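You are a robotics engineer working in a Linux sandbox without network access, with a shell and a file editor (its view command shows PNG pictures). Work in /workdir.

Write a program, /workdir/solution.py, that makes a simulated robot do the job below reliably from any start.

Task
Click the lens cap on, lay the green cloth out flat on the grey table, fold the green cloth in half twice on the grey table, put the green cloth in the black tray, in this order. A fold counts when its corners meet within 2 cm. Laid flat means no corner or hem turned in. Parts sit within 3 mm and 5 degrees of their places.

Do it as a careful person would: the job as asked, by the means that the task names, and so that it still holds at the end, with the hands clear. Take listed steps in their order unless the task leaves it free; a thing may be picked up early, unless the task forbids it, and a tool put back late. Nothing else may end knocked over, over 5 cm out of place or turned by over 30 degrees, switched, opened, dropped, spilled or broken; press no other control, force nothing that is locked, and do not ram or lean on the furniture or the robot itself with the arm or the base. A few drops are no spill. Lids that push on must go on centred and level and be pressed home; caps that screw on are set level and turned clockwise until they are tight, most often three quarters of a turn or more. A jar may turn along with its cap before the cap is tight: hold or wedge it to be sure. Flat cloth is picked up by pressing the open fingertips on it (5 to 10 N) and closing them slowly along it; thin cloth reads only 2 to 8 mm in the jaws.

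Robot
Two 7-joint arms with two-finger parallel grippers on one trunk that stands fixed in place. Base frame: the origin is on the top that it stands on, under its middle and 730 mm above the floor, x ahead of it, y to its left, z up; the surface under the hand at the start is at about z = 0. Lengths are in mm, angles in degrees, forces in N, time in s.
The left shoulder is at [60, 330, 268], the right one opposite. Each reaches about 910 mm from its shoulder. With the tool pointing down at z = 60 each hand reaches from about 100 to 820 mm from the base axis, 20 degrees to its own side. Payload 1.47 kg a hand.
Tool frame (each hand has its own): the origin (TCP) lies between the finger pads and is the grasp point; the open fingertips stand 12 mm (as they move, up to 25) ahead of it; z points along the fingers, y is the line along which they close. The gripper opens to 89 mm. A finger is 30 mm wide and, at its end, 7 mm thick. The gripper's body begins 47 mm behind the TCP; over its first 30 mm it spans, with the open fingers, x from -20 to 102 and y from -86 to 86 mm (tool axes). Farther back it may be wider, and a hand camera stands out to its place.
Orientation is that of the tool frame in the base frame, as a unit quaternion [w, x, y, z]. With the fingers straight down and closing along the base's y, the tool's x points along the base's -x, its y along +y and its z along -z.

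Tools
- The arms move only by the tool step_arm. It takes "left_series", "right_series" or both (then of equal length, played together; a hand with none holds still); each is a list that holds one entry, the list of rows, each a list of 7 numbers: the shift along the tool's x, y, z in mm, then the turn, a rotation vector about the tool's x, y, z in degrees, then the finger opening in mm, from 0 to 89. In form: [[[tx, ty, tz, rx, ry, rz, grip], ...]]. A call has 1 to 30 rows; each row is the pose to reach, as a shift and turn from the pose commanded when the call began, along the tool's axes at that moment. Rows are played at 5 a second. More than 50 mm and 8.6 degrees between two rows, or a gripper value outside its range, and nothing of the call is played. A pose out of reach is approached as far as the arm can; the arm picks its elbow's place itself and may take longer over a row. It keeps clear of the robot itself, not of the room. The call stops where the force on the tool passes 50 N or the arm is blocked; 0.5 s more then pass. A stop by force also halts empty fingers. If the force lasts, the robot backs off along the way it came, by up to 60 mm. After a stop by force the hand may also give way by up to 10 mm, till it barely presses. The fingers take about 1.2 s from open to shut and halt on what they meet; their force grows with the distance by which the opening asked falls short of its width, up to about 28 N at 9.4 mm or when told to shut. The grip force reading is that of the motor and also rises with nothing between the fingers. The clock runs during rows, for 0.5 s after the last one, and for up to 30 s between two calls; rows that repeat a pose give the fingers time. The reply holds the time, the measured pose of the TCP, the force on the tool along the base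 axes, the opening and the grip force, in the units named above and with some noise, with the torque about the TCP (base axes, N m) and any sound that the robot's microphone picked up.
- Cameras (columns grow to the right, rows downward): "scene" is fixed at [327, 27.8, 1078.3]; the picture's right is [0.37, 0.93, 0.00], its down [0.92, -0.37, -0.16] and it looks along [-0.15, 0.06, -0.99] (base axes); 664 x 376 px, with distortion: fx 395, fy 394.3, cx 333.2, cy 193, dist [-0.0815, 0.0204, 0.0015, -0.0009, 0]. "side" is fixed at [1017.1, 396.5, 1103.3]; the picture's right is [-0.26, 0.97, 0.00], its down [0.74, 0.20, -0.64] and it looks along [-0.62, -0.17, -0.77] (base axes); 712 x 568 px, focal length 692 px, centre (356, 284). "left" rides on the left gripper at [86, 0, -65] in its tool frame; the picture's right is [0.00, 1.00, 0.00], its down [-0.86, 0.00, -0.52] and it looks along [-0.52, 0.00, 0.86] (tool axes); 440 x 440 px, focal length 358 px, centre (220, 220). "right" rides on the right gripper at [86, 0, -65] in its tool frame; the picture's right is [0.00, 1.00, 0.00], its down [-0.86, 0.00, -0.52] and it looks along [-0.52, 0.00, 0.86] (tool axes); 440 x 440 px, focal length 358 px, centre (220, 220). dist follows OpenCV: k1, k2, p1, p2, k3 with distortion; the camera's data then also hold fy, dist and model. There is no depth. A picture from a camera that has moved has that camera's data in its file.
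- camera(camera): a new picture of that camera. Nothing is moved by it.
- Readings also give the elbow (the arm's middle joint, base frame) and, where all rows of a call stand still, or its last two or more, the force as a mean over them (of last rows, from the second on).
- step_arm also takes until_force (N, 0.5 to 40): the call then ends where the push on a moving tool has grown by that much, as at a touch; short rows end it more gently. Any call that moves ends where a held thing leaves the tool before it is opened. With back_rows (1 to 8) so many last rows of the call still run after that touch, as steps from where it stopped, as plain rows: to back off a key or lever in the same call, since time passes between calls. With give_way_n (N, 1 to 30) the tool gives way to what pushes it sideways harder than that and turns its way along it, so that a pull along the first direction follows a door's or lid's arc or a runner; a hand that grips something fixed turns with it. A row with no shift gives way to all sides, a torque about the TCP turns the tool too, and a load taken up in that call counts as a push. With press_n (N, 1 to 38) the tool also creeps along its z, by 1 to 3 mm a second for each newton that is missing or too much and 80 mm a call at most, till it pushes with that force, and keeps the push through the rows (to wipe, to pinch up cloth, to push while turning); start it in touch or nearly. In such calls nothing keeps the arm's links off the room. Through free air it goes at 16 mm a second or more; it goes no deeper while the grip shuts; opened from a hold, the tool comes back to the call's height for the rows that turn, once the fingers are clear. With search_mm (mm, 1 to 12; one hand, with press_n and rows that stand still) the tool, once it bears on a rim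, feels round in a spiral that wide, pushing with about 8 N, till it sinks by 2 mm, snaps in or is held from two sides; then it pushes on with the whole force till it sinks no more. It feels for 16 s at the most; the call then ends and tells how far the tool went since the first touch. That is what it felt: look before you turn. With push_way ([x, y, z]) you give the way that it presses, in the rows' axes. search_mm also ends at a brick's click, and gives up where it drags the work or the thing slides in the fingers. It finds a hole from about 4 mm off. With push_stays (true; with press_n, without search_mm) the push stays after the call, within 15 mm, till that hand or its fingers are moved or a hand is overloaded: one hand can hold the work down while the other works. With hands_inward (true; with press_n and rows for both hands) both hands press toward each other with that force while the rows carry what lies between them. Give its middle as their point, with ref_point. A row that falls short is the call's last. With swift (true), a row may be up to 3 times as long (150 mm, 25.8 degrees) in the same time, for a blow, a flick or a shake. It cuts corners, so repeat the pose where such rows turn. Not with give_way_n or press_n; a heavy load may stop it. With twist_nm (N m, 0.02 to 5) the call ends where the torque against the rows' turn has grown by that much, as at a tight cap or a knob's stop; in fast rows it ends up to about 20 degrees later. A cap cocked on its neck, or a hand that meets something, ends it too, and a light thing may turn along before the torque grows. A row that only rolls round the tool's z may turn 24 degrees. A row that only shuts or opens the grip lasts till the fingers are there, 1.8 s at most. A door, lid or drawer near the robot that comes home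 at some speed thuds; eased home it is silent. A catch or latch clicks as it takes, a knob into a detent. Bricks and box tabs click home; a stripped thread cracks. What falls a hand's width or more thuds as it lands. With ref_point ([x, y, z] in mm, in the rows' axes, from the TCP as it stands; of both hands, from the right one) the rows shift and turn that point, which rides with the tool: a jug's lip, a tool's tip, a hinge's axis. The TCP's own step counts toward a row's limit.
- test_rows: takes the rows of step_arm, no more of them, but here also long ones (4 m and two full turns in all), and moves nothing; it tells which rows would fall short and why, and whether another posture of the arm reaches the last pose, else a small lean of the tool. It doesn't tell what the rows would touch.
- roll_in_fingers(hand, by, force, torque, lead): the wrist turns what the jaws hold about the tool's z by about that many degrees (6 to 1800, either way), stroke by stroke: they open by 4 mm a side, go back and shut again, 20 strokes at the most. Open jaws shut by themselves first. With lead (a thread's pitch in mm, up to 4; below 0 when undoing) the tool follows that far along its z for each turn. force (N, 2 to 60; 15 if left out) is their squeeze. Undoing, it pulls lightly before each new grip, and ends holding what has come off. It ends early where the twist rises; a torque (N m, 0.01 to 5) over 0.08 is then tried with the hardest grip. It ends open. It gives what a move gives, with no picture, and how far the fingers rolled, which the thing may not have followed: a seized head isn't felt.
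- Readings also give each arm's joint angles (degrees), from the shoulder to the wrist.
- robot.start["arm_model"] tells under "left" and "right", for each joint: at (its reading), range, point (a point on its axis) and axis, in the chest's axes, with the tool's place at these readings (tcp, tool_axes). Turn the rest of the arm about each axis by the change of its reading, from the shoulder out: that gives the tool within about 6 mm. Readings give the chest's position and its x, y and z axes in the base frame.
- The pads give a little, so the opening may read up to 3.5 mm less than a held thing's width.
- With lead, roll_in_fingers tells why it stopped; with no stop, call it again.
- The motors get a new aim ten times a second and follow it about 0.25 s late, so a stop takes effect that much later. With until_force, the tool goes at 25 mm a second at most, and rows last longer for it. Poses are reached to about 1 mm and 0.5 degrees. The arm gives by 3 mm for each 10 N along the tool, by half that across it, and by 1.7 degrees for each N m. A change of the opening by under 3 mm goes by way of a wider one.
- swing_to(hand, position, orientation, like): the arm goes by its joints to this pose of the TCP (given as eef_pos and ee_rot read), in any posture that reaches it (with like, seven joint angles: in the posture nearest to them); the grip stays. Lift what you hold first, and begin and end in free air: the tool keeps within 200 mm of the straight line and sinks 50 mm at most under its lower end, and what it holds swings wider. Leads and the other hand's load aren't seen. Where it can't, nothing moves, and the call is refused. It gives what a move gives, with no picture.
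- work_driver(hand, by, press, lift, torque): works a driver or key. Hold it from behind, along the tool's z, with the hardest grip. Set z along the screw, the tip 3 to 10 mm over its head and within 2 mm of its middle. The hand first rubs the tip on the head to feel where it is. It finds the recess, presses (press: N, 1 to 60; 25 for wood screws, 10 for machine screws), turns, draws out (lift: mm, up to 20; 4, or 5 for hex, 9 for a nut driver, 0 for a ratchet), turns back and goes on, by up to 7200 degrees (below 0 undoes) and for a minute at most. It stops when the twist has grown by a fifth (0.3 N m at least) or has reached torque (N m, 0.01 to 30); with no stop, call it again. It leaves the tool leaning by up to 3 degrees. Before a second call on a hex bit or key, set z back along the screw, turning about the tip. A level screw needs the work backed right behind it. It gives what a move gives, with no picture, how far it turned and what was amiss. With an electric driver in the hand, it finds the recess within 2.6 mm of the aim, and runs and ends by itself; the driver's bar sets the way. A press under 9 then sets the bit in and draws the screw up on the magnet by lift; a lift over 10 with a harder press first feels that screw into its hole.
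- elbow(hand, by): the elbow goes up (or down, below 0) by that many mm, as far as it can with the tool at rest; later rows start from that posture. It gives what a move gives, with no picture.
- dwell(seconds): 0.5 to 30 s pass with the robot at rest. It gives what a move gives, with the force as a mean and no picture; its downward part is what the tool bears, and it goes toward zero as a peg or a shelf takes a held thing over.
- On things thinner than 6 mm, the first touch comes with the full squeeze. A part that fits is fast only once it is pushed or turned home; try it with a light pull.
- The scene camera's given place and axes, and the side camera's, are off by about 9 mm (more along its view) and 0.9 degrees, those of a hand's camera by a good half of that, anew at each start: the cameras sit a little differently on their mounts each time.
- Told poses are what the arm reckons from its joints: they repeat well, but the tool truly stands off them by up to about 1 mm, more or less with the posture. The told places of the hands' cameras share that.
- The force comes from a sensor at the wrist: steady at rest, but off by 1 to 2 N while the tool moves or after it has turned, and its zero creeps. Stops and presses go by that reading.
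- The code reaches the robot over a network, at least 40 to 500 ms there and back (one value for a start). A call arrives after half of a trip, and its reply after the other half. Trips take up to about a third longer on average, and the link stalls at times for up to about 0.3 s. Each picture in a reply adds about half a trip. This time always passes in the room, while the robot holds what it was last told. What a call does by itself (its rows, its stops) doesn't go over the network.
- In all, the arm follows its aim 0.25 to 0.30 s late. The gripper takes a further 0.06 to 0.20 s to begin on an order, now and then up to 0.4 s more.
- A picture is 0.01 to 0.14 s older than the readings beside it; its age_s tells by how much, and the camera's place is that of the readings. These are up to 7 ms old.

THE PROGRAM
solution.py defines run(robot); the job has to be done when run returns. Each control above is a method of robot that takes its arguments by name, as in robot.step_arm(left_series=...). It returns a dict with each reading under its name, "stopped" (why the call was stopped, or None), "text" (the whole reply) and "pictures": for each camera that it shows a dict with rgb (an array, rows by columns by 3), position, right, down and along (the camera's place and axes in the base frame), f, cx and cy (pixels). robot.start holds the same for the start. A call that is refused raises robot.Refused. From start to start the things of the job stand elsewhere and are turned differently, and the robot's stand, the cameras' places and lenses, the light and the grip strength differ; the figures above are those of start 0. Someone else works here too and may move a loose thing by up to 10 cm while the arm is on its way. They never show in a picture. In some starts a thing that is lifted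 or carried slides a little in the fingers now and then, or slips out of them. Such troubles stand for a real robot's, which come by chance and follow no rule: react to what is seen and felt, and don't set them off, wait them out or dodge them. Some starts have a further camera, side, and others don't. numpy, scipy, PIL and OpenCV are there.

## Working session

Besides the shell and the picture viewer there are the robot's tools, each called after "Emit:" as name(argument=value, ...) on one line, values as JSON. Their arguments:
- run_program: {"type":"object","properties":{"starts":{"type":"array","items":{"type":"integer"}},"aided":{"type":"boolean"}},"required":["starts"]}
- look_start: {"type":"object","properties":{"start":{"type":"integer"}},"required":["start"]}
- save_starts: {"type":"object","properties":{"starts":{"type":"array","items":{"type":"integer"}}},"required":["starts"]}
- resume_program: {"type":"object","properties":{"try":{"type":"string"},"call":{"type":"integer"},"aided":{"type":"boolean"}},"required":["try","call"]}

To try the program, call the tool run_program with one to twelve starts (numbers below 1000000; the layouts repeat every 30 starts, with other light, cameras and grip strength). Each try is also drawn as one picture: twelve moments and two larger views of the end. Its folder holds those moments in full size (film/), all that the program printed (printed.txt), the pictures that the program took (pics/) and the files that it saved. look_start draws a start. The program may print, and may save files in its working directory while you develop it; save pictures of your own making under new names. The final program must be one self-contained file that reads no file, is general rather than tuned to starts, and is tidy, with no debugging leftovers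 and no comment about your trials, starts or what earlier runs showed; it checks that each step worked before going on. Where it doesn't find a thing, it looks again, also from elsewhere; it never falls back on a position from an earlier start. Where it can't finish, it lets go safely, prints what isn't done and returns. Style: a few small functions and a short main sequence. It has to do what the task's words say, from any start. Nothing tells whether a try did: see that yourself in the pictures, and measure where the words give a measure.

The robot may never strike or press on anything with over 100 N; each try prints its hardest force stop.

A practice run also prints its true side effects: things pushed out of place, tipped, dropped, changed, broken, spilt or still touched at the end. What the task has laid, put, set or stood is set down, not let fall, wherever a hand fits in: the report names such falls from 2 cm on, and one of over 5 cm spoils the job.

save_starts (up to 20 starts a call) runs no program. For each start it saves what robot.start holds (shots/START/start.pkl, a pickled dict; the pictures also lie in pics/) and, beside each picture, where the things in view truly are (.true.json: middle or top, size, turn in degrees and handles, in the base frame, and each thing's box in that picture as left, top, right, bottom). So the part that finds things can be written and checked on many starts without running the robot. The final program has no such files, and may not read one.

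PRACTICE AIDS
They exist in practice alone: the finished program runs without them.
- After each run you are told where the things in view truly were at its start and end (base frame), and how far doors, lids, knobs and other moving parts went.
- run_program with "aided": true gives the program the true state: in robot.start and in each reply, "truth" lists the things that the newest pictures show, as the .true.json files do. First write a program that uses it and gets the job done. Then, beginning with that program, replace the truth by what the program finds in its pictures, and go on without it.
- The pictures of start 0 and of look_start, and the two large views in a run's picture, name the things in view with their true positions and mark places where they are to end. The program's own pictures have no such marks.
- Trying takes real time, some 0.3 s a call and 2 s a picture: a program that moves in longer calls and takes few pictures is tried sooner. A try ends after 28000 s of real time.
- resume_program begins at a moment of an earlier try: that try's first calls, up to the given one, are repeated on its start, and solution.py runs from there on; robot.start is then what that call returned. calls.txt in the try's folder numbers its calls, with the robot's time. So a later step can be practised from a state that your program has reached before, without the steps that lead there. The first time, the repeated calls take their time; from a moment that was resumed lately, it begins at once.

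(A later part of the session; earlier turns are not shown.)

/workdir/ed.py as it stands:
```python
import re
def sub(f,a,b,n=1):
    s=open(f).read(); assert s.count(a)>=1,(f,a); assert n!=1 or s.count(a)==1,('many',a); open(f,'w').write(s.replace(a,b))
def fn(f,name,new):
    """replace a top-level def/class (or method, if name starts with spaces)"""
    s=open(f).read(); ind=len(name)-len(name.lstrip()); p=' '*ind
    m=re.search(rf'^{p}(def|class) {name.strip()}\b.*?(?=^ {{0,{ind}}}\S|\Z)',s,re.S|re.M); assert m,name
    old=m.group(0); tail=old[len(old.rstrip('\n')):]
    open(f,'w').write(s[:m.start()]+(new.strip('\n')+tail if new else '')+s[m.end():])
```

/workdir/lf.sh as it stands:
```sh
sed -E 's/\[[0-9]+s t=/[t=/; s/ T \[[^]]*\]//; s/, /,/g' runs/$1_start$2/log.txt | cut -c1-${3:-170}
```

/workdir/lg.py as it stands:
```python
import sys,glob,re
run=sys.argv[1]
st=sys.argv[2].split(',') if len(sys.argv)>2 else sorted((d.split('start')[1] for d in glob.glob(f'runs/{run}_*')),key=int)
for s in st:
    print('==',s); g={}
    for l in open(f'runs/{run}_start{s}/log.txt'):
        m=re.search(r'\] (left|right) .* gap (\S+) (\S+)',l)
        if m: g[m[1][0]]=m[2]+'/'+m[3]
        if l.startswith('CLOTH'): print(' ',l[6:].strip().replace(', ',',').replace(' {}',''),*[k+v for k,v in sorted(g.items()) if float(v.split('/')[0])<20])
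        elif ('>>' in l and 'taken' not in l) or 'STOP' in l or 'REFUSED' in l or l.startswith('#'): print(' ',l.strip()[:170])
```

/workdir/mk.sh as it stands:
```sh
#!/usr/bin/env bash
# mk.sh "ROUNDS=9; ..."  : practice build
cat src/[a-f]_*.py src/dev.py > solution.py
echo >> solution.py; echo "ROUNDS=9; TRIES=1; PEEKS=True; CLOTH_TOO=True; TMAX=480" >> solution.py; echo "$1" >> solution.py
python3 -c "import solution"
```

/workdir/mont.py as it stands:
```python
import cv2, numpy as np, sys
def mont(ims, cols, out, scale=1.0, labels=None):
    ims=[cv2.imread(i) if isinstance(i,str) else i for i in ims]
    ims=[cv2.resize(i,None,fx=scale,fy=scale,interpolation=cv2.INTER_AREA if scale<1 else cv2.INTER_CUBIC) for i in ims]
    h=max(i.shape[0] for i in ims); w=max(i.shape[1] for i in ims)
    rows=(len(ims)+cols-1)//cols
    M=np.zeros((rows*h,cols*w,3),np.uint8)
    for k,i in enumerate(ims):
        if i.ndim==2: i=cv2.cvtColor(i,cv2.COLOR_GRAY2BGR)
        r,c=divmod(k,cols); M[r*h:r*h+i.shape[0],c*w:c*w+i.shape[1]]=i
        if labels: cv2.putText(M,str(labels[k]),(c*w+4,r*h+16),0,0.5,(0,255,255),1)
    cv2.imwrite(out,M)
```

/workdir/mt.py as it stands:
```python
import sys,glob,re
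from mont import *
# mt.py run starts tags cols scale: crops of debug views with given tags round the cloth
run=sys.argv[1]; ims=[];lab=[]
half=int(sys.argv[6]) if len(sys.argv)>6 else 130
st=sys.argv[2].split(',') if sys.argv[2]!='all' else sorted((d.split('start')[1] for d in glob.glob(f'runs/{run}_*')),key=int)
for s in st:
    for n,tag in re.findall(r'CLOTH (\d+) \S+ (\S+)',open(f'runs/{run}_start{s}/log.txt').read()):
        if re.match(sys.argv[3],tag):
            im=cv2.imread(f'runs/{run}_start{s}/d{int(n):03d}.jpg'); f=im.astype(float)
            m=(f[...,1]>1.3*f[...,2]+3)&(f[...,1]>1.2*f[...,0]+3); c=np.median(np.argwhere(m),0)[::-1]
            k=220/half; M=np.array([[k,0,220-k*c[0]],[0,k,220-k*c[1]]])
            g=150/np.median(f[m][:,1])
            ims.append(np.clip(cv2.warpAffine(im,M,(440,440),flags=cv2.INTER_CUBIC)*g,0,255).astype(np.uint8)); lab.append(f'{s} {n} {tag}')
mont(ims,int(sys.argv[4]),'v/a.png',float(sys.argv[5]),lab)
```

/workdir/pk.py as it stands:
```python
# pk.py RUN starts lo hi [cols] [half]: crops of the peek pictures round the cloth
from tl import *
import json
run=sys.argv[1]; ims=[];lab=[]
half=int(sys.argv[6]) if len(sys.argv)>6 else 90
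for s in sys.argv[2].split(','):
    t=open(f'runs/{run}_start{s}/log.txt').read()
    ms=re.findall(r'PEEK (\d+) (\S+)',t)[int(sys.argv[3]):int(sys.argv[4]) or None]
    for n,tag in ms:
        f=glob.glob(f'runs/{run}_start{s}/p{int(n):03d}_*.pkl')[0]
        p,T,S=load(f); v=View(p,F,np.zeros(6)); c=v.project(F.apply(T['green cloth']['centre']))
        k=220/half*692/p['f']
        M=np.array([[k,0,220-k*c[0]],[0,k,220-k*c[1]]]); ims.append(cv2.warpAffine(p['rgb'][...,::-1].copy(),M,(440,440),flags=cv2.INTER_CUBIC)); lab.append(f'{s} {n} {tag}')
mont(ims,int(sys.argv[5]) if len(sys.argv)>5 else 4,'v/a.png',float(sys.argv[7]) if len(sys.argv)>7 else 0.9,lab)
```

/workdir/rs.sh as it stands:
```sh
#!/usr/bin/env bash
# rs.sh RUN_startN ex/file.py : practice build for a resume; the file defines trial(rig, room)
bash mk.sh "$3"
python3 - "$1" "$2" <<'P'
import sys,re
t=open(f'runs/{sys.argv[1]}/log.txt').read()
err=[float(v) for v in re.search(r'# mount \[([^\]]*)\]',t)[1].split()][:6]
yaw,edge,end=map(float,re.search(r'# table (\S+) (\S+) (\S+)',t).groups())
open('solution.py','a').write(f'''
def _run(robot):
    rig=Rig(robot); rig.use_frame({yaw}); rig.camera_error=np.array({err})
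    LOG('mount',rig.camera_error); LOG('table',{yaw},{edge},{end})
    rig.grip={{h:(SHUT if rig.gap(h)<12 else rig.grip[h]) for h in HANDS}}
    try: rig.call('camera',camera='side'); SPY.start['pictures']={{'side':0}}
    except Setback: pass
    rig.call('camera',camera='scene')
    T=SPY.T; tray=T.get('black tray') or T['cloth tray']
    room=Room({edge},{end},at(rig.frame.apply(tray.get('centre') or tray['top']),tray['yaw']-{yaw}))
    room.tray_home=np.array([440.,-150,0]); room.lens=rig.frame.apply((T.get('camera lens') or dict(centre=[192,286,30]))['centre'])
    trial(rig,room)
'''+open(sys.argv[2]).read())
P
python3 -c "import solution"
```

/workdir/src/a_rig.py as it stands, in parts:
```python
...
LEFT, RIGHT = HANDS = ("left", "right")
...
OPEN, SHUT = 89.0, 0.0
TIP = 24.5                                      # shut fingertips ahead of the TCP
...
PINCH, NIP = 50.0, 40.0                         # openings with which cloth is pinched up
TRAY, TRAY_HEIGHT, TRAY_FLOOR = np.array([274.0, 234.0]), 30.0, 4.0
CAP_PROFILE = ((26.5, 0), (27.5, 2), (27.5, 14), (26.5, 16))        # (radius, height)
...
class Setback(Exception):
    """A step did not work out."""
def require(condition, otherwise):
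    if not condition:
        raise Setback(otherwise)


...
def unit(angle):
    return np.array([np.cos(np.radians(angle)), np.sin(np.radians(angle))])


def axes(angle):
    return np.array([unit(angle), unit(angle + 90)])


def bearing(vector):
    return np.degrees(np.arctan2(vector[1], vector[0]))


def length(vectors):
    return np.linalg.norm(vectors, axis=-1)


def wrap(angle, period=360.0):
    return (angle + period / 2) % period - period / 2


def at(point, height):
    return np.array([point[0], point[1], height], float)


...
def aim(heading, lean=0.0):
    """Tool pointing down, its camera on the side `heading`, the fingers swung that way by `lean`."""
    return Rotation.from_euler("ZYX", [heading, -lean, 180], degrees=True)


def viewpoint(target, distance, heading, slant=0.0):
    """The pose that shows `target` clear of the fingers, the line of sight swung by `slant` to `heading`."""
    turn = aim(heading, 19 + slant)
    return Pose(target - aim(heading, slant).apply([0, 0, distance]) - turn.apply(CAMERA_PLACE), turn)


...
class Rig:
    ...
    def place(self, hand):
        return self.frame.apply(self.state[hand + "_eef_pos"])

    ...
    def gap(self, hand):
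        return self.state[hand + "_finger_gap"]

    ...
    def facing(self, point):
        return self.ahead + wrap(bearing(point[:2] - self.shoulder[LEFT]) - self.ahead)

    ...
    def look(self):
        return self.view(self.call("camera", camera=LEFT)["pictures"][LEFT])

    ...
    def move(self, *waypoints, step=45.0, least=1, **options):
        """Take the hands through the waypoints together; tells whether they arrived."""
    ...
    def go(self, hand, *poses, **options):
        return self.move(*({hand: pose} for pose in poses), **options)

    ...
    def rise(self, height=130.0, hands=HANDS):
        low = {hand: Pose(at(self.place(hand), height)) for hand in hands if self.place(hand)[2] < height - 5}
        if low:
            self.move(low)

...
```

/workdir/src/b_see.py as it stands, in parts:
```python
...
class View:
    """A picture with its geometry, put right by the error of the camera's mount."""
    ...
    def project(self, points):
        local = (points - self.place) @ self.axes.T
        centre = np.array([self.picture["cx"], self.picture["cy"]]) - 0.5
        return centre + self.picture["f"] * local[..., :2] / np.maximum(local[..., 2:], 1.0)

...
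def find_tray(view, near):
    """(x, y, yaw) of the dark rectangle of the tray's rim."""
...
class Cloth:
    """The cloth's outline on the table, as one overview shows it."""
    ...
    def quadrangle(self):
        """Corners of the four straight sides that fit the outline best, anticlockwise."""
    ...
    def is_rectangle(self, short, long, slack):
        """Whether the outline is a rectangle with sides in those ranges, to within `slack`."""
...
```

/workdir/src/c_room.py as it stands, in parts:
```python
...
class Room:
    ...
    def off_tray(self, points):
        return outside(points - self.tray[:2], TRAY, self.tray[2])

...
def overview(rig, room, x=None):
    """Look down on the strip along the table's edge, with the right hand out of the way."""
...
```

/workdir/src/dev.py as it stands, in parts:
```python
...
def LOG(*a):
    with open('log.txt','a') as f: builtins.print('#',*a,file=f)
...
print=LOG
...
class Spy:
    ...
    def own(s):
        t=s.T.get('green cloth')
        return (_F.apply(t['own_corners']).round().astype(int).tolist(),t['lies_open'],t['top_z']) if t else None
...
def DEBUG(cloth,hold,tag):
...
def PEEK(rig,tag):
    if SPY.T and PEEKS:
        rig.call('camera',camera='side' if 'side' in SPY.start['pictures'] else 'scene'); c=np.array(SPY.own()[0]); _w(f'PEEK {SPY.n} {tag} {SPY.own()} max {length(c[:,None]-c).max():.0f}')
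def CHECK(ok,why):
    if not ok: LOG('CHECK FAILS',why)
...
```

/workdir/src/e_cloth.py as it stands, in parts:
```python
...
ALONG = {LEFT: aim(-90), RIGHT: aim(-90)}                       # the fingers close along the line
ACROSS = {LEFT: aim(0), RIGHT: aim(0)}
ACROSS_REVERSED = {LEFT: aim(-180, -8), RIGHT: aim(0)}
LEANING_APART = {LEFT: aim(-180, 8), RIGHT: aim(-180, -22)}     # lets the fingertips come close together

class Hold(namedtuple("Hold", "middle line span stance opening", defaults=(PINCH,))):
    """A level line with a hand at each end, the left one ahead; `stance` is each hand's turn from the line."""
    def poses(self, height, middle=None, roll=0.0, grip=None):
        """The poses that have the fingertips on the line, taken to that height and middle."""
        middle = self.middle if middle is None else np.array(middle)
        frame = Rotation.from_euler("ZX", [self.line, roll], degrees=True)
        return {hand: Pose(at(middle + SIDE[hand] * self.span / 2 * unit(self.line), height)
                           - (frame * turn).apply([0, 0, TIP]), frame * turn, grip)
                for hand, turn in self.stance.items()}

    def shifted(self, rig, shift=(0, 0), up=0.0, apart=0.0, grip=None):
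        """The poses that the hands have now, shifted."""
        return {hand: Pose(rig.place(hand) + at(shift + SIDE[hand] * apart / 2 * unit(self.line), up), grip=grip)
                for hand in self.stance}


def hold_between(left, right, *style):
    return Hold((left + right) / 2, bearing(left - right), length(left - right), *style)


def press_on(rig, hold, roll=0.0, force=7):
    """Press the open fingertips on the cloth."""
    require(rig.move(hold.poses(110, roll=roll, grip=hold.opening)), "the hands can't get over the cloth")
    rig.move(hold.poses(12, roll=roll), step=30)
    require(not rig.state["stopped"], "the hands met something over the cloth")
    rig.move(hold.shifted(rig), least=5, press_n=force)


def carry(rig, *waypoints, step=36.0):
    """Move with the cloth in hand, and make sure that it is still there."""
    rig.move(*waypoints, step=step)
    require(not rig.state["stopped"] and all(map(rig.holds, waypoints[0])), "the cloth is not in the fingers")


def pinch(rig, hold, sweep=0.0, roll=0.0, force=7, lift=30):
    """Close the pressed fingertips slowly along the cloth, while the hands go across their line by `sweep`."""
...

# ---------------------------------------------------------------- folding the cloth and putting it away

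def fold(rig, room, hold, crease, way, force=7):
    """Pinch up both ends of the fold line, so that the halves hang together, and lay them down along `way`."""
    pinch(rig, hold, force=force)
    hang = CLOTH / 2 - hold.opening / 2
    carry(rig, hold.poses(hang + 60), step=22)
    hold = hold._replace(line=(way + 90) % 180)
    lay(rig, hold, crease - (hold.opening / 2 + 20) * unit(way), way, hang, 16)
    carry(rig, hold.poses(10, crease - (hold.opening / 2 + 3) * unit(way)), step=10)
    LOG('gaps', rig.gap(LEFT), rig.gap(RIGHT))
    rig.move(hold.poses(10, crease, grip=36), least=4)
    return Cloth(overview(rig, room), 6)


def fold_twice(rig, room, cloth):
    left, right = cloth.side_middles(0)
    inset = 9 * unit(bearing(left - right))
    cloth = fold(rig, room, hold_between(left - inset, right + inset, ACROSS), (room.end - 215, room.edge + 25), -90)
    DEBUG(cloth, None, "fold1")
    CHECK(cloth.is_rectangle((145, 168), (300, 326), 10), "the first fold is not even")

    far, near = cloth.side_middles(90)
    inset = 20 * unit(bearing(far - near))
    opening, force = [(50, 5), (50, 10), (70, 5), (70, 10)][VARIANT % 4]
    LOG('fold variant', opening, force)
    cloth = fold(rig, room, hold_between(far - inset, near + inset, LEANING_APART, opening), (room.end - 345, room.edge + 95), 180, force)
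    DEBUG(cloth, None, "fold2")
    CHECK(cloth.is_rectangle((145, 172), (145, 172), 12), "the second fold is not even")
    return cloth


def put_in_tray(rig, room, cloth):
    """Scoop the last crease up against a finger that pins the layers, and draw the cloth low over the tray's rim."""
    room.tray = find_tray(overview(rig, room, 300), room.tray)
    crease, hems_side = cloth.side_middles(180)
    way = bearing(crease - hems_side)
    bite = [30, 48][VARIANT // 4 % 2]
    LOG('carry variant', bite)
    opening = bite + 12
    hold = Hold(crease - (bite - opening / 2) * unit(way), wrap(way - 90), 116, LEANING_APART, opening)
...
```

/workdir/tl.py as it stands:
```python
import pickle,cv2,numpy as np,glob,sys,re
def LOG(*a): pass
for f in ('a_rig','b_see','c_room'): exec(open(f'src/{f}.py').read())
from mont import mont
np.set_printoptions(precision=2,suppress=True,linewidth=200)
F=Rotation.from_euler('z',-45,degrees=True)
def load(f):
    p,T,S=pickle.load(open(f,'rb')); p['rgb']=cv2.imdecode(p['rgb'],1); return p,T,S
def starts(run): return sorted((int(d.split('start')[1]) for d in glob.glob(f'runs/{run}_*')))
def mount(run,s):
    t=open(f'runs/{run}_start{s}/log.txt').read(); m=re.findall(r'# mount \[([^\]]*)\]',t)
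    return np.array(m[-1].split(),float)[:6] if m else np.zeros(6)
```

View /workdir/v/a.png

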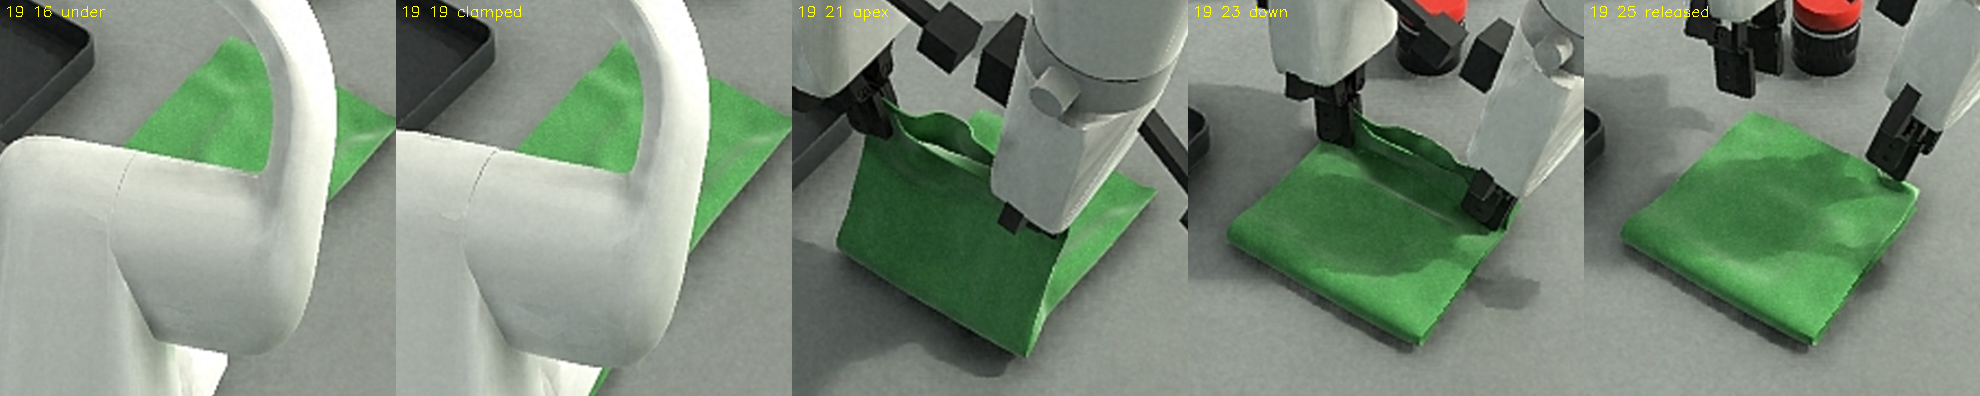

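```bash
cd /workdir && python3 - <<'E'
from ed import *
f='src/e_cloth.py'
s=open(f).read()
i=s.index('# ---------------------------------------------------------------- folding the cloth')
s=s[:i]+'''# ---------------------------------------------------------------- folding the cloth and putting it away

def slide_to_edge(rig, room, cloth, way, x):
    """Turn and slide the cloth under the fingertips until its side that faced `way` juts over the table's edge."""
    goal = np.array([x, room.edge - FLAP])
    for _ in range(4):
        side, opposite = cloth.side_middles(way)
        turn = wrap(-90 - bearing(side - opposite))
        LOG('edge', (side - goal).round(1), round(turn, 1))
        if abs(turn) < 2.5 and abs(side[1] - goal[1]) < 5 and abs(side[0] - goal[0]) < 15:
            return cloth
        ends = max(cloth.side_middles(0), cloth.side_middles(90), key=lambda ends: length(ends[0] - ends[1]))
        hold = hold_between(*ends, ALONG)
        if cloth.spread > 0.75:
            hold = Hold(0.85 * side + 0.15 * opposite, -turn, 220, ALONG)
        elif cloth.spread > 0.37:
            hold = hold._replace(span=210)
        else:
            hold = Hold(hold.middle + 20 * unit(-135 - turn), 45 - turn, 0, {LEFT: ALONG[LEFT]}, 80)
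        shift = goal + (hold.middle - side) @ axes(turn) - hold.middle
        height = press_on(rig, hold)
        rig.move(*(hold._replace(line=hold.line + t * turn).poses(height, hold.middle + t * t * shift)
                   for t in np.linspace(0, 1, 2 + int(abs(turn) / 7.5))[1:]), step=18, press_n=7)
        cloth, way = Cloth(overview(rig, room)), -90
        DEBUG(cloth, None, "fold-edge")
    raise Setback("the cloth won't come to the table's edge")


def clamp(rig, cloth):
    """Take both ends of the side that juts over the table's edge, with one finger of each hand under all layers."""
    right, left = cloth.side(-90)
    hold = hold_between(left, right, ACROSS)
    hold = hold._replace(middle=hold.middle + FLAP * unit(hold.line + 90), span=max(hold.span - 26, 125),
                         stance=LEANING_APART if hold.span < 220 else REACHING_OUT)

    def lower_finger_at(inward, height, opening):
        inward, height = (inward, height) + (opening / 2, -12.5 * (opening / OPEN) ** 3) @ axes(SCOOP)
        return hold.poses(height, hold.middle + inward * unit(hold.line + 90), SCOOP, opening)

    rig.move(hold.poses(110, hold.middle, 10, 76), lower_finger_at(-45, 25, 76))
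    require(rig.move(lower_finger_at(-17, -26, 76), step=25), "the fingers don't get under the hem")
    rig.move(lower_finger_at(-8, -5, 76), lower_finger_at(0, 5, 60), lower_finger_at(0, 5, SHUT), least=4)
    PEEK(rig, 'clamped')
    LOG('gaps', rig.gap(LEFT), rig.gap(RIGHT))
    return hold


def let_flap_fall(rig, hold, way):
    """Open the leading fingers, so that the hem tips over along `way`, and lift the hands off."""
    rig.move(hold.shifted(rig, 14 * unit(way), 2, grip=30), hold.shifted(rig, 20 * unit(way), 45), least=4)


def fold(rig, room, cloth):
    """Lay the side that juts over the table's edge on the opposite one."""
    hold = clamp(rig, cloth)
    far = hold_between(*cloth.side(90), hold.stance)
    stroke = far.middle - 45 * unit(far.line + 90) - hold.middle
    path = [hold._replace(line=hold.line + t * (far.line - hold.line)).poses(height, hold.middle + t * stroke, roll)
            for t, height, roll in ((0.1, 40, SCOOP), (0.35, 95, 15), (0.55, 102, 5), (0.85, 46, -5), (1, 9, -10))]
    carry(rig, *path, step=16)
    PEEK(rig, 'down')
    let_flap_fall(rig, hold, far.line + 90)
    return Cloth(overview(rig, room), 4)


def fold_twice(rig, room, cloth):
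    cloth = fold(rig, room, slide_to_edge(rig, room, cloth, -90, room.end - 210))
    DEBUG(cloth, None, "fold1")
    CHECK(cloth.is_rectangle((140, 162), (300, 326), 10), "the first fold is not even")
    return fold_again(rig, room, cloth)


def fold_again(rig, room, cloth):
    cloth = fold(rig, room, slide_to_edge(rig, room, cloth, 180, room.end - 250))
    DEBUG(cloth, None, "fold2")
    CHECK(cloth.is_rectangle((140, 168), (140, 168), 12), "the second fold is not even")
    return cloth


def put_in_tray(rig, room, cloth):
    """Lift the cloth by its four hems and lay it in the tray."""
    cloth = slide_to_edge(rig, room, cloth, 180, room.end - 270)
    room.tray = find_tray(overview(rig, room, 300), room.tray)
    hold = clamp(rig, cloth)
    carry(rig, hold.poses(60, hold.middle + (0, 25), 15), hold.poses(175, hold.middle + (0, 110)), step=20)
    hold = hold._replace(line=room.tray[2])
    middle, inward = room.tray[:2] + 30 * unit(hold.line), unit(hold.line + 90)
    carry(rig, hold.poses(175, middle + 75 * inward), step=22)
    PEEK(rig, 'hung')
    carry(rig, *(hold.poses(height, middle + along * inward, roll) for height, along, roll in
                 ((140, 75, 0), (112, 55, 0), (45, -10, 5), (TRAY_FLOOR + 9, -42, 10))), step=14)
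    PEEK(rig, 'laid')
    let_flap_fall(rig, hold, hold.line - 90)
    cloth = Cloth(overview(rig, room, 250), 10)
    DEBUG(cloth, None, "tray")
    CHECK(cloth.is_rectangle((140, 168), (140, 168), 12) and room.off_tray(cloth.outline).max() < 0,
          "the cloth doesn't lie neatly in the tray")


'''
open(f,'w').write(s)
sub(f,"LEANING_APART = {LEFT: aim(-180, 8), RIGHT: aim(-180, -22)}     # lets the fingertips come close together",
"LEANING_APART = {LEFT: aim(0, -12), RIGHT: aim(0, 12)}          # lets the fingertips come close together\nREACHING_OUT = {LEFT: aim(0, 10), RIGHT: aim(0)}")
fn(f,'press_on','''def press_on(rig, hold):
    """Press the open fingertips on the cloth; gives the height that they came to."""
    require(rig.move(hold.poses(110, grip=hold.opening)), "the hands can't get over the cloth")
    rig.move(hold.poses(12), step=30)
    require(not rig.state["stopped"], "the hands met something over the cloth")
    rig.move(hold.shifted(rig), least=5, press_n=7)
    return np.mean([rig.place(hand)[2] for hand in hold.stance]) - TIP
''')
fn(f,'pinch','''def pinch(rig, hold):
    """Close the pressed fingertips slowly along the cloth, and lift it a little; gives the new hold."""
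    slack = np.clip(hold.span - 160, 0, hold.opening - 6) if hold.stance is ALONG else 0
    press_on(rig, hold)
    rig.move(hold.shifted(rig, apart=-slack, grip=SHUT), least=6, press_n=7)
    rig.move(hold.shifted(rig), least=2, press_n=3)
    carry(rig, hold.shifted(rig, up=30), step=15)
    return hold._replace(span=hold.span - slack)
''')
sub('src/a_rig.py',"TRAY, TRAY_HEIGHT","FLAP = 24.0                                     # how far a hem juts over the table's edge to be gripped\nSCOOP = 26.0                                    # lean of the fingers that go under it\nTRAY, TRAY_HEIGHT")
fn('src/b_see.py','    side_middles','''    def side(self, way):
        """The ends, anticlockwise, of the side that faces along `way`."""
        corners = self.quadrangle()
        sides = corners - np.roll(corners, 1, 0)
        k = np.argmax(sides @ unit(way + 90) / length(sides))
        return corners[[k - 1, k]]

    def side_middles(self, way):
        return self.side(way).mean(0), self.side(way + 180).mean(0)
''')
E
cat > ex/s4.py <<'E'
def trial(rig,room):
    put_in_tray(rig,room,fold_again(rig,room,Cloth(rig.look(),4)))
E
bash rs.sh 017_start19 ex/s4.py
```

```text
(no output)
```

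Emit:
resume_program(try="017_start19", call=147, aided=true)

```text
start 19: the program ran to its end; ended at 391 s after 54 calls; force stops 0; side effects: cloth tray was pushed out of place; picture: runs/021_start19/film.png
truly, at the start (base frame, mm): camera lens middle [192.0, 286.0, 30.0], turned 10.0 degrees; lens cap middle [244.0, 454.0, 8.0], turned -122.0 degrees; green cloth middle [448.0, 241.0, 27.0], its own corners [[371.0, 213.0, 5.0], [446.0, 260.0, 5.0], [594.0, 288.0, 1.0], [381.0, 272.0, 5.0]], 25% lying open; grey table top [-7.0, 35.0, 0.0], turned 45.0 degrees; cloth tray top [401.0, 160.0, 4.0], turned 55.0 degrees; black tray middle [401.0, 160.0, 15.0], turned 55.0 degrees
truly, at the end (base frame, mm): camera lens middle [192.0, 286.0, 30.0], turned 10.0 degrees; lens cap middle [192.0, 286.0, 60.0], turned -175.0 degrees; green cloth middle [277.0, -54.0, 10.0], its own corners [[279.0, -152.0, 19.0], [268.0, -148.0, 13.0], [276.0, -164.0, 7.0], [274.0, -162.0, 5.0]], 26% lying open; grey table top [-7.0, 35.0, 0.0], turned 45.0 degrees; cloth tray top [255.0, -79.0, 4.0], turned 46.0 degrees; black tray middle [255.0, -79.0, 15.0], turned 46.0 degrees
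```

```bash
cd /workdir; python3 lg.py 021; grep PEEK runs/021*/log.txt; python3 mt.py 021 19 'fold|tray' 5 0.9 180; cp v/a.png v/b.png; python3 pk.py 021 19 -5 0 5 110 0.9; cat > st.py <<'E'
import cv2,numpy as np
a,b=cv2.imread('v/a.png'),cv2.imread('v/b.png'); w=max(a.shape[1],b.shape[1])
cv2.imwrite('v/a.png',np.vstack([np.pad(x,((0,0),(0,w-x.shape[1]),(0,0))) for x in (a,b)]))
E
python3 st.py
```

```text
== 19
  # NIP 32
  # mount [  1.05   3.35 -11.22   0.34  -0.07  -0.34]
  # table 45.5 -329.0 657.0
  # edge [-119.   141.2] 91.3
  12 t=305 fold-edge sp 0.47 | ([[337,-350,-11],[348,-351,-9],[333,-40,4],[341,-38,1]],0.49,26.0) [9,11,310,312,312,313]
  # edge [1.4 1.1] -0.2
  # gaps 4.1 2.7
  23 t=329 fold2 sp 0.26 | ([[340,-56,18],[346,-50,14],[325,-46,1],[332,-45,1]],0.26,26.0) [7,9,20,22,25,25]
  # rect [157, 157, 159, 165] 10 9
  # edge [-55.5 224.9] 85.2
  31 t=346 fold-edge sp 0.26 | ([[316,-333,16],[312,-326,11],[305,-346,-2],[305,-339,-1]],0.26,25.0) [7,9,19,21,25,25]
  # edge [-5.6 -1.4] 4.4
  38 t=358 fold-edge sp 0.26 | ([[319,-337,14],[315,-330,11],[308,-349,-4],[308,-342,-5]],0.26,25.0) [7,9,21,23,24,25]
  # edge [-1.4 -0.9] 1.5
  # tray [ 124.4 -237.3    0. ] 0.6
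  # gaps 6.0 5.3
  54 t=391 tray sp 0.26 | ([[90,-305,19],[85,-294,13],[79,-311,7],[79,-308,5]],0.26,34.0) [4,13,17,17,18,19]
  # rect [158, 159, 159, 160] 8 5
PEEK 16 clamped ([[353, -332, 24], [352, -337, 36], [331, -54, 4], [338, -51, 1]], 0.45, 37.0) max 288
PEEK 18 down ([[350, -86, 31], [349, -83, 41], [325, -49, 5], [332, -46, 1]], 0.25, 41.0) max 57
PEEK 44 clamped ([[323, -329, 25], [322, -326, 17], [318, -334, 31], [317, -332, 23]], 0.23, 32.0) max 17
PEEK 47 hung ([[88, -161, 194], [87, -161, 185], [83, -161, 202], [83, -163, 193]], 0.08, 202.0) max 17
PEEK 49 laid ([[90, -281, 34], [89, -280, 25], [86, -284, 42], [86, -284, 33]], 0.22, 43.0) max 18
```

View /workdir/v/a.png

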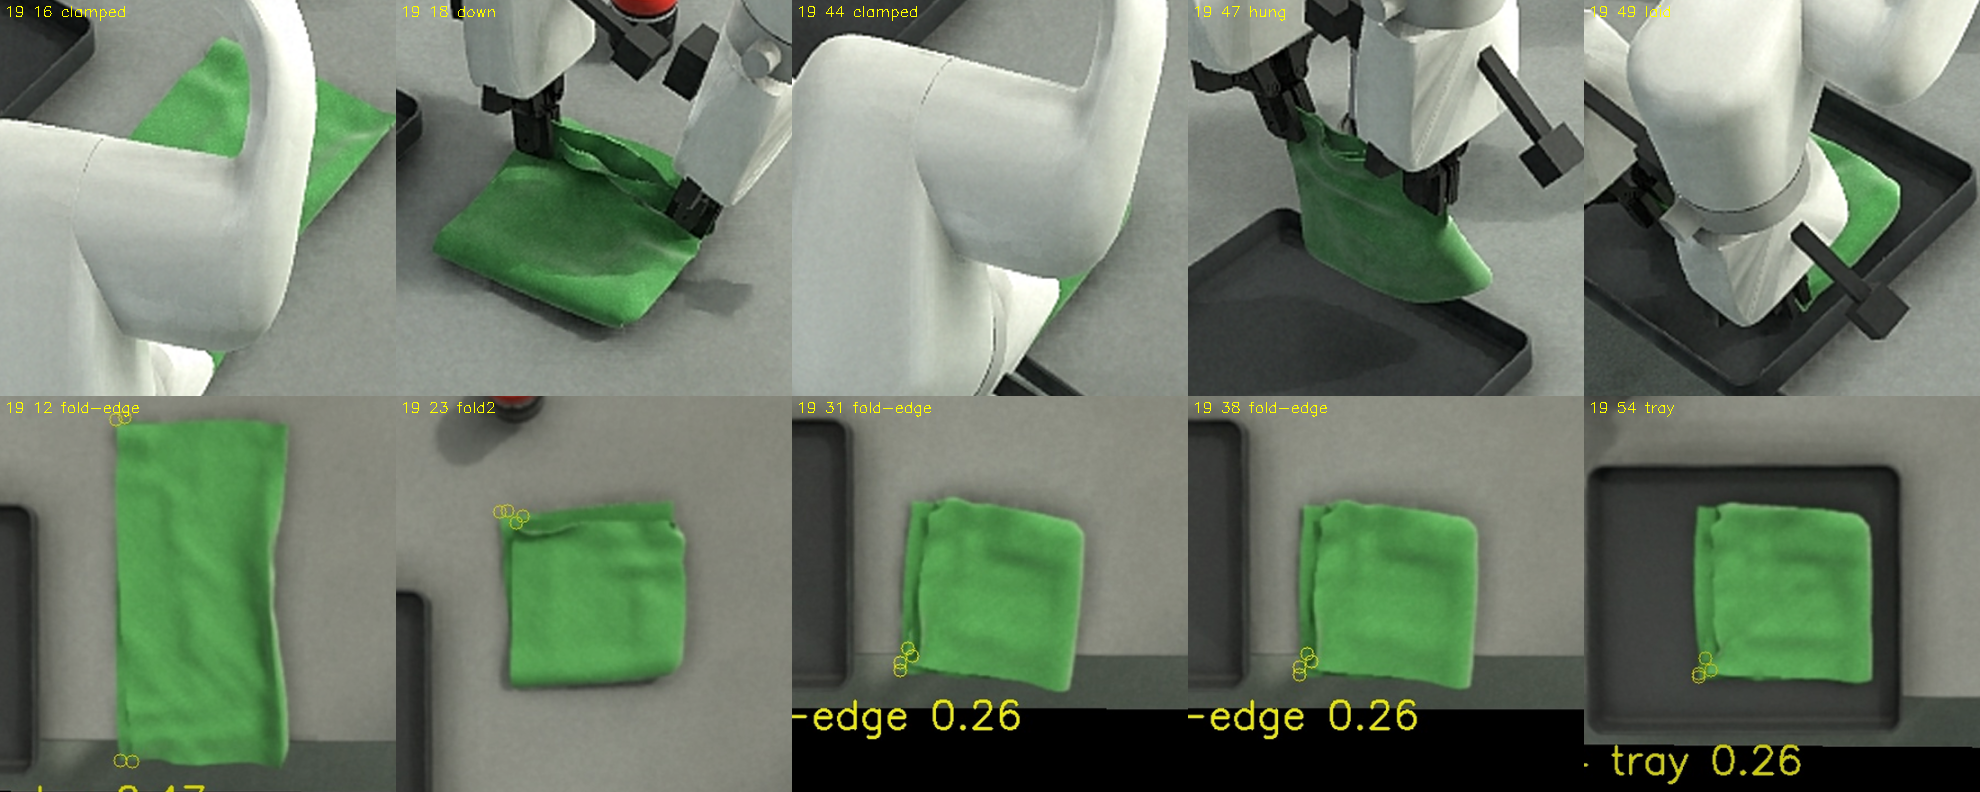

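```bash
cd /workdir && cat > ex/k1.py <<'E'
def CLOSE(rig,p,tag,heads=(-130,-60)):
    for h in heads:
        rig.rise()
        rig.go(LEFT,viewpoint(at(p,0),175,h,-25)._replace(grip=OPEN))
        v=rig.look(); c=v.project(at(p,0)); k=3
        cv2.imwrite(f'c{SPY.n:03d}_{tag}.png',cv2.warpAffine(v.rgb[...,::-1].copy(),np.array([[k,0,220-k*c[0]],[0,k,220-k*c[1]]]),(440,440),flags=cv2.INTER_CUBIC))
    LOG(tag,SPY.own())
def trial(rig,room):
    p=np.array([315,-294.])
    CLOSE(rig,p,'knot',(-200,-130,-60,10))
E
bash rs.sh 017_start2 ex/k1.py
```

```text
(no output)
```

Emit:
resume_program(try="017_start2", call=116, aided=true)

```text
start 2: the program ran to its end; ended at 235 s after 13 calls; force stops 0; side effects: cloth tray was pushed out of place; picture: runs/022_start2/film.png
truly, at the start (base frame, mm): camera lens middle [137.0, 234.0, 30.0], turned 94.0 degrees; lens cap middle [374.0, 422.0, 8.0], turned -143.0 degrees; green cloth middle [446.0, 238.0, 25.0], its own corners [[374.0, 218.0, 5.0], [443.0, 260.0, 5.0], [595.0, 261.0, 5.0], [385.0, 235.0, 5.0]], 25% lying open; cloth tray top [472.0, 227.0, 4.0], turned 45.0 degrees; black tray middle [472.0, 227.0, 15.0], turned 45.0 degrees
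truly, at the end (base frame, mm): camera lens middle [137.0, 233.0, 30.0], turned 94.0 degrees; lens cap middle [137.0, 233.0, 60.0], turned 149.0 degrees; green cloth middle [430.0, 210.0, 2.0], its own corners [[211.0, 219.0, 3.0], [425.0, 9.0, 7.0], [651.0, 206.0, 1.0], [437.0, 426.0, 1.0]], 98% lying open; cloth tray top [247.0, -80.0, 4.0], turned 45.0 degrees; black tray middle [247.0, -80.0, 15.0], turned 45.0 degrees
[ WARN:0@467.310] global loadsave.cpp:1063 imwrite_ Unsupported depth image for selected encoder is fallbacked to CV_8U.
```

```bash
cd /workdir; python3 lg.py 022; cat > mc.py <<'E'
import sys,glob
from mont import *
fs=sorted(glob.glob(f'runs/{sys.argv[1]}*/c[0-9]*.png'))
mont([cv2.imread(f) for f in fs],int(sys.argv[2]),'v/a.png',float(sys.argv[3]),[f.split('start')[1].replace('/c',' ')[:-4] for f in fs])
E
python3 mc.py 022 4 1; cp v/a.png v/b.png; python3 - <<'E'
from tl import *
ims=[];lab=[]
for s,n,k in ((2,99,1),(15,176,3),(15,216,3),(25,165,1),(25,215,1),(25,215,0),(24,130,3),(3,182,3)):
    p,T,S=load(f'runs/017_start{s}/p{n:03d}_left.pkl'); v=View(p,F,np.zeros(6)); c=v.project(F.apply(T['green cloth']['own_corners'][k])); z=4.5
    im=cv2.warpAffine(p['rgb'][...,::-1].copy(),np.array([[z,0,110-z*c[0]],[0,z,110-z*c[1]]]),(220,220),flags=cv2.INTER_CUBIC); ims.append(im); lab.append(f'{s} {n}')
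mont(ims,8,'v/a.png',1,lab)
E
python3 st.py
```

```text
== 2
  # NIP 50
  # mount [ 2.31  0.85 -4.62  0.12 -0.19  0.02]
  # table 44.5 -321.0 656.0
  # knot ([[304, 6, 3], [307, -294, 7], [606, -315, 1], [610, -8, 1]], 0.98, 14.0)
```

View /workdir/v/a.png

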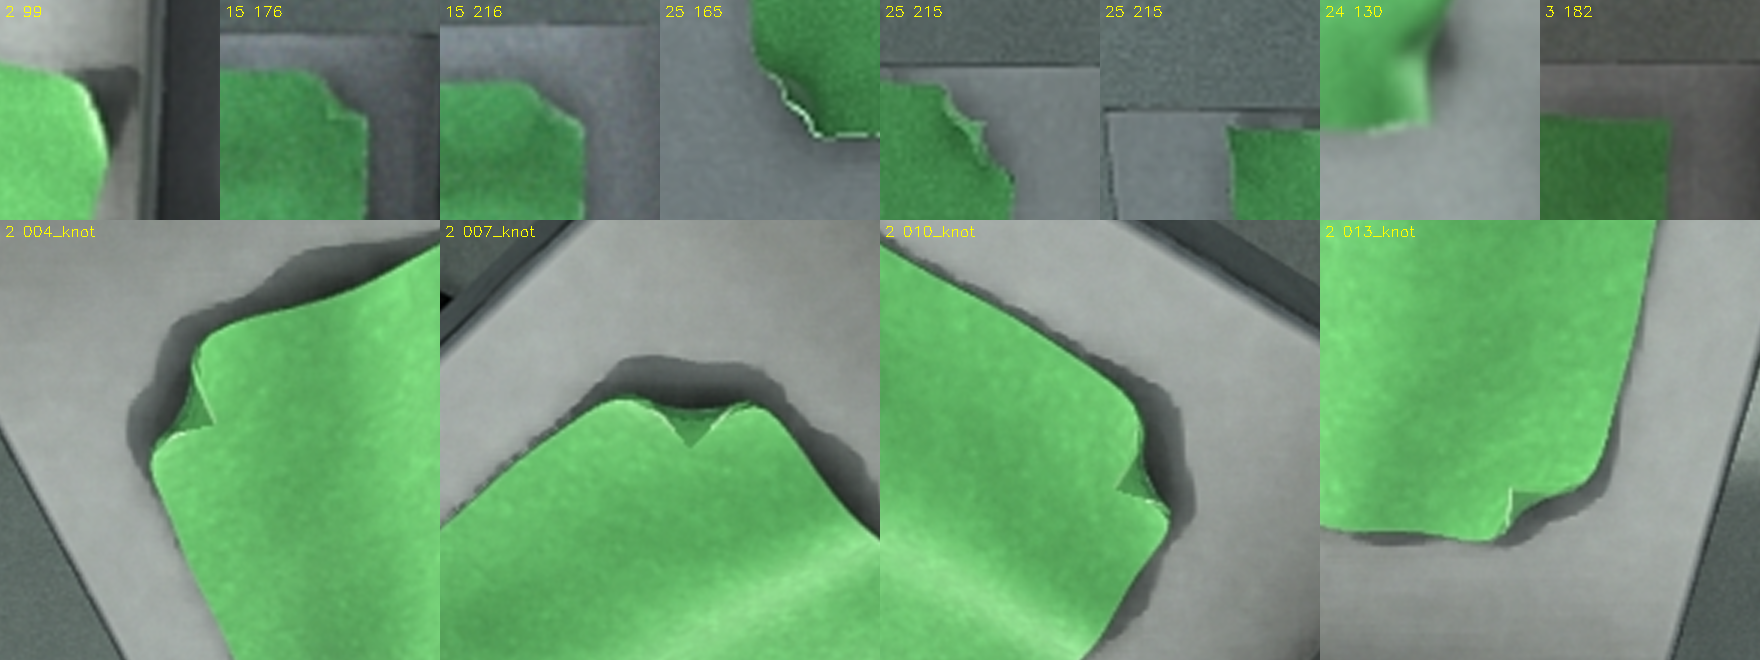

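```bash
cd /workdir && head -8 ex/k1.py | sed '/^def trial/,$d; s/v.rgb\[...,::-1\].copy()/v.rgb[...,::-1].astype(np.uint8)/' > ex/lib3.py; cat > ex/k2.py <<'E'
def iron(rig,corner,out,start=42,force=7):
    heading=rig.facing(corner)+wrap(out-90-rig.facing(corner),180)
    hold=Hold(corner-start*unit(out),heading,0,{LEFT:aim(0)},4)
    press_on(rig,hold)
    rig.move(hold.shifted(rig,24*unit(out),grip=52),least=12,press_n=force)
    LOG('ironed',SPY.own())
def trial(rig,room):
    c=np.array([296,-308.])
    iron(rig,c,-135)
    CLOSE(rig,c+10,'iron')
    iron(rig,c,-135,28)
    CLOSE(rig,c+10,'iron2')
E
cat ex/lib3.py ex/k2.py > ex/cur.py; bash rs.sh 017_start2 ex/cur.py
```

```text
(no output)
```

Emit:
resume_program(try="017_start2", call=116, aided=true)

```text
start 2: the program ran to its end; ended at 252 s after 22 calls; force stops 0; side effects: cloth tray was pushed out of place; picture: runs/023_start2/film.png
truly, at the start (base frame, mm): camera lens middle [137.0, 234.0, 30.0], turned 94.0 degrees; lens cap middle [374.0, 422.0, 8.0], turned -143.0 degrees; green cloth middle [446.0, 238.0, 25.0], its own corners [[374.0, 218.0, 5.0], [443.0, 260.0, 5.0], [595.0, 261.0, 5.0], [385.0, 235.0, 5.0]], 25% lying open; cloth tray top [472.0, 227.0, 4.0], turned 45.0 degrees; black tray middle [472.0, 227.0, 15.0], turned 45.0 degrees
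truly, at the end (base frame, mm): camera lens middle [137.0, 233.0, 30.0], turned 94.0 degrees; lens cap middle [137.0, 233.0, 60.0], turned 149.0 degrees; green cloth middle [430.0, 208.0, 2.0], its own corners [[211.0, 216.0, 3.0], [426.0, -7.0, 13.0], [651.0, 206.0, 1.0], [436.0, 425.0, 1.0]], 97% lying open; cloth tray top [247.0, -80.0, 4.0], turned 45.0 degrees; black tray middle [247.0, -80.0, 15.0], turned 45.0 degrees
```

```bash
cd /workdir; python3 lg.py 023; python3 mc.py 023 4 0.8
```

```text
== 2
  # NIP 50
  # mount [ 2.31  0.85 -4.62  0.12 -0.19  0.02]
  # table 44.5 -321.0 656.0
  # ironed ([[302, 4, 3], [297, -305, 14], [606, -315, 1], [609, -8, 1]], 0.98, 14.0)
  # iron ([[302, 4, 3], [297, -305, 14], [606, -315, 1], [609, -8, 1]], 0.97, 14.0)
  # ironed ([[302, 4, 3], [298, -306, 14], [606, -315, 1], [609, -8, 1]], 0.98, 14.0)
  # iron2 ([[302, 4, 3], [296, -306, 13], [606, -315, 1], [609, -8, 1]], 0.97, 14.0)
```

View /workdir/v/a.png

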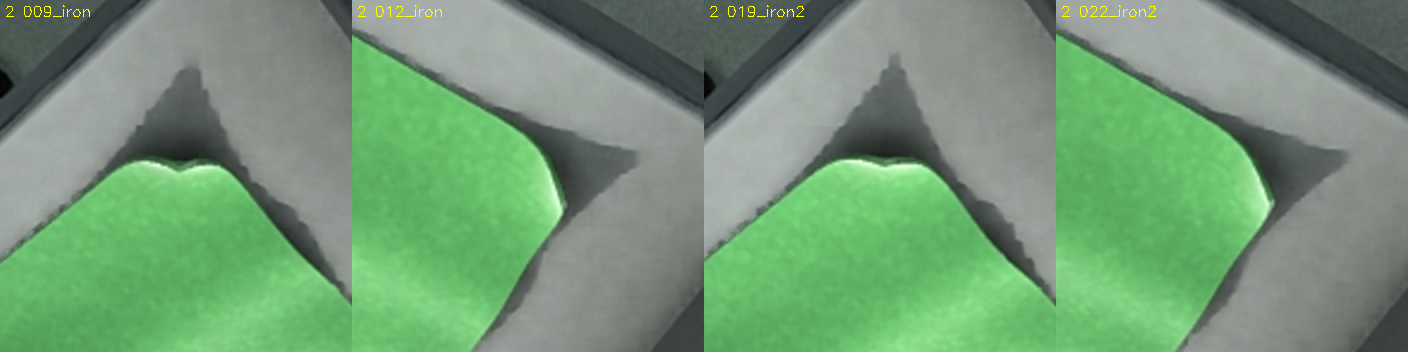

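```bash
cd /workdir && bash lf.sh 017 16 125 | sed -n '/^# tray/p;/^57 /,/^67 /p' | sed 's/ q \[.*//'; echo; bash lf.sh 017 15 170 | sed -n '/^61 /,/^68 /p'; echo; python3 - <<'E'
from tl import *
for s,name in ((5,'camera lens'),(25,'cloth tray'),(16,'cloth tray')):
    last=None
    for f in sorted(glob.glob(f'runs/017_start{s}/p*.pkl')):
        p,T,S=load(f); t=T.get(name)
        if t:
            c=F.apply(t.get('centre') or t['top']).round()
            if last is None or length(c-last)>2: print(s,f[-14:],c,t['yaw'])
            last=c
E
```

```text
# tray [ 349.7 -167.     1. ] 0.51
# tray [ 349.7 -169.     1. ] 0.53
# tray [ 124.9 -232.4    0. ] 0.45
57 [t=91.4] left [397.8,-213.7,135.2] F [0.7,0.1,-1.1] gap 39.6 0.1
57 [t=91.4] right [164.9,-220.6,134.0] F [0.1,-0.1,-0.1] gap 40.0 0.1
58 [t=93.1] left [398.5,-214.9,36.3] F [0.6,-0.1,-0.8] gap 39.6 0.1
58 [t=93.1] right [164.0,-221.2,37.6] F [-0.2,-0.2,0.5] gap 40.0 0.1
59 [t=95.0] left [398.1,-216.5,26.7] F [-0.2,1.8,8.9] gap 40.5 1.3
59 [t=95.0] right [165.8,-220.8,32.3] F [0.1,-0.2,5.4] gap 40.0 0.6
60 [t=97.0] left [383.1,-217.5,27.7] F [2.2,-0.1,6.0] gap 2.8 10.8
60 [t=97.0] right [182.2,-220.2,33.7] F [-1.6,-1.0,7.1] gap 7.1 23.7
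61 [t=98.1] left [382.0,-216.7,27.9] F [1.8,-0.4,2.9] gap 2.8 9.7
61 [t=98.1] right [182.1,-220.3,34.0] F [-0.1,-0.3,3.7] gap 6.4 21.5
62 [t=99.8] left [381.6,-215.5,55.0] F [0.7,-0.1,-1.1] gap 2.8 9.7
62 [t=99.8] right [181.3,-220.5,62.9] F [0.0,0.0,0.0] gap 3.2 25.6
63 [t=103.5] left [555.9,-189.2,375.1] F [0.7,-0.1,-1.6] gap 2.8 8.7
63 [t=103.5] right [356.7,-185.7,374.2] F [-0.3,0.3,-1.6] gap 3.2 25.9
64 [t=106.2] left [593.1,-190.6,374.5] F [-1.5,0.2,-0.2] gap 2.8 9.4
64 [t=106.2] right [320.2,-186.7,375.8] F [1.5,0.2,-0.2] gap 3.2 25.9
64  >> stopped in row 2 (right hand): felt
# span 200 273 gaps 2.8 3.2
65 [t=111.3] left [591.1,-88.7,46.6] F [-0.6,0.4,-0.1] gap 2.8 9.0
65 [t=111.3] right [327.9,-87.2,58.3] F [-0.8,-5.4,20.4] gap 3.2 25.8
66 [t=112.5] left [592.7,-44.8,34.2] F [-1.4,0.0,1.2] gap 2.8 9.6
66 [t=112.5] right [321.9,-41.6,27.7] F [0.8,-1.3,11.3] gap 3.2 25.2
67 [t=114.1] left [614.6,-45.5,33.8] F [-0.1,-0.1,0.2] gap 50.0 0.1

61 [t=86.5] left [169.6,99.6,112.5] F [-0.1,0.0,-0.4] gap 0.0 20.6 q [60,-35,37,163,16,79,-17] E [279,330,531] 
62 [t=88.4] left [135.8,70.8,161.5] F [-0.2,0.1,-0.6] gap 0.0 21.1 q [56,-28,37,150,11,87,-14] E [263,297,546] 
63 cam left
# capped [173.01795034 100.6973575   51.11756942] [173.34928475 100.88544466  45.11756942] {'name': 'lens cap','centre': [49.0,193.0,60.0],'size': [55.0,55.0,16.0],'yaw':
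64 [t=91.3] left [225.3,4.7,289.8] F [-0.2,0.2,-0.3] gap 48.8 0.0 q [52,-48,11,143,-1,96,-16] E [290,372,504] 
64 [t=91.3] right [42.1,-509.3,299.9] F [-0.3,2.0,0.2] gap 88.9 0.0 q [-1,-29,0,132,0,77,0] E [-258,-206,549] 
64  >> the left upper arm leant on something,up to 44 N | stopped in row 6 (left hand): the arm was blocked (upper arm on something outside); the commanded pose is now th
65 [t=92.8] left [379.5,-105.6,511.0] F [-0.8,-0.3,-0.4] gap 48.8 0.1 q [36,-37,-8,107,0,91,-16] E [262,324,534] {'hand': 'left'}
66 cam left
# tray [ 371.3 -116.7    6. ] 0.57
67 [t=98.2] right [355.3,-231.9,61.8] F [-0.2,1.8,0.4] gap 30.4 0.0 q [28,30,23,109,-16,45,9] E [-7,-310,499] 
68 [t=99.9] right [355.2,-232.7,36.8] F [-0.1,0.1,0.0] gap 30.4 0.0 q [29,32,22,109,-18,42,10] E [4,-311,490] {'until_force': 8}

5 /p003_left.pkl [263. -18.  30.] 38.0
5 /p096_left.pkl [260. -19.  30.] 38.0
5 /p126_left.pkl [247. -18.  30.] 38.0
25 /p003_left.pkl [487. -93.   4.] 49.0
25 /p072_left.pkl [ 122. -238.    4.] 45.0
25 /p123_left.pkl [  96. -247.    4.] 50.0
16 /p003_left.pkl [ 347. -169.    4.] 46.0
16 /p053_left.pkl [ 121. -231.    4.] 44.0
16 /p071_left.pkl [ 258. -203.    4.] 44.0
16 /p081_side.pkl [ 269. -218.    4.] 42.0
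16 /p088_left.pkl [ 272. -284.    4.] 42.0
16 /p176_left.pkl [ 313. -265.    4.] 45.0
16 /p205_left.pkl [ 295. -176.    4.] 47.0
```

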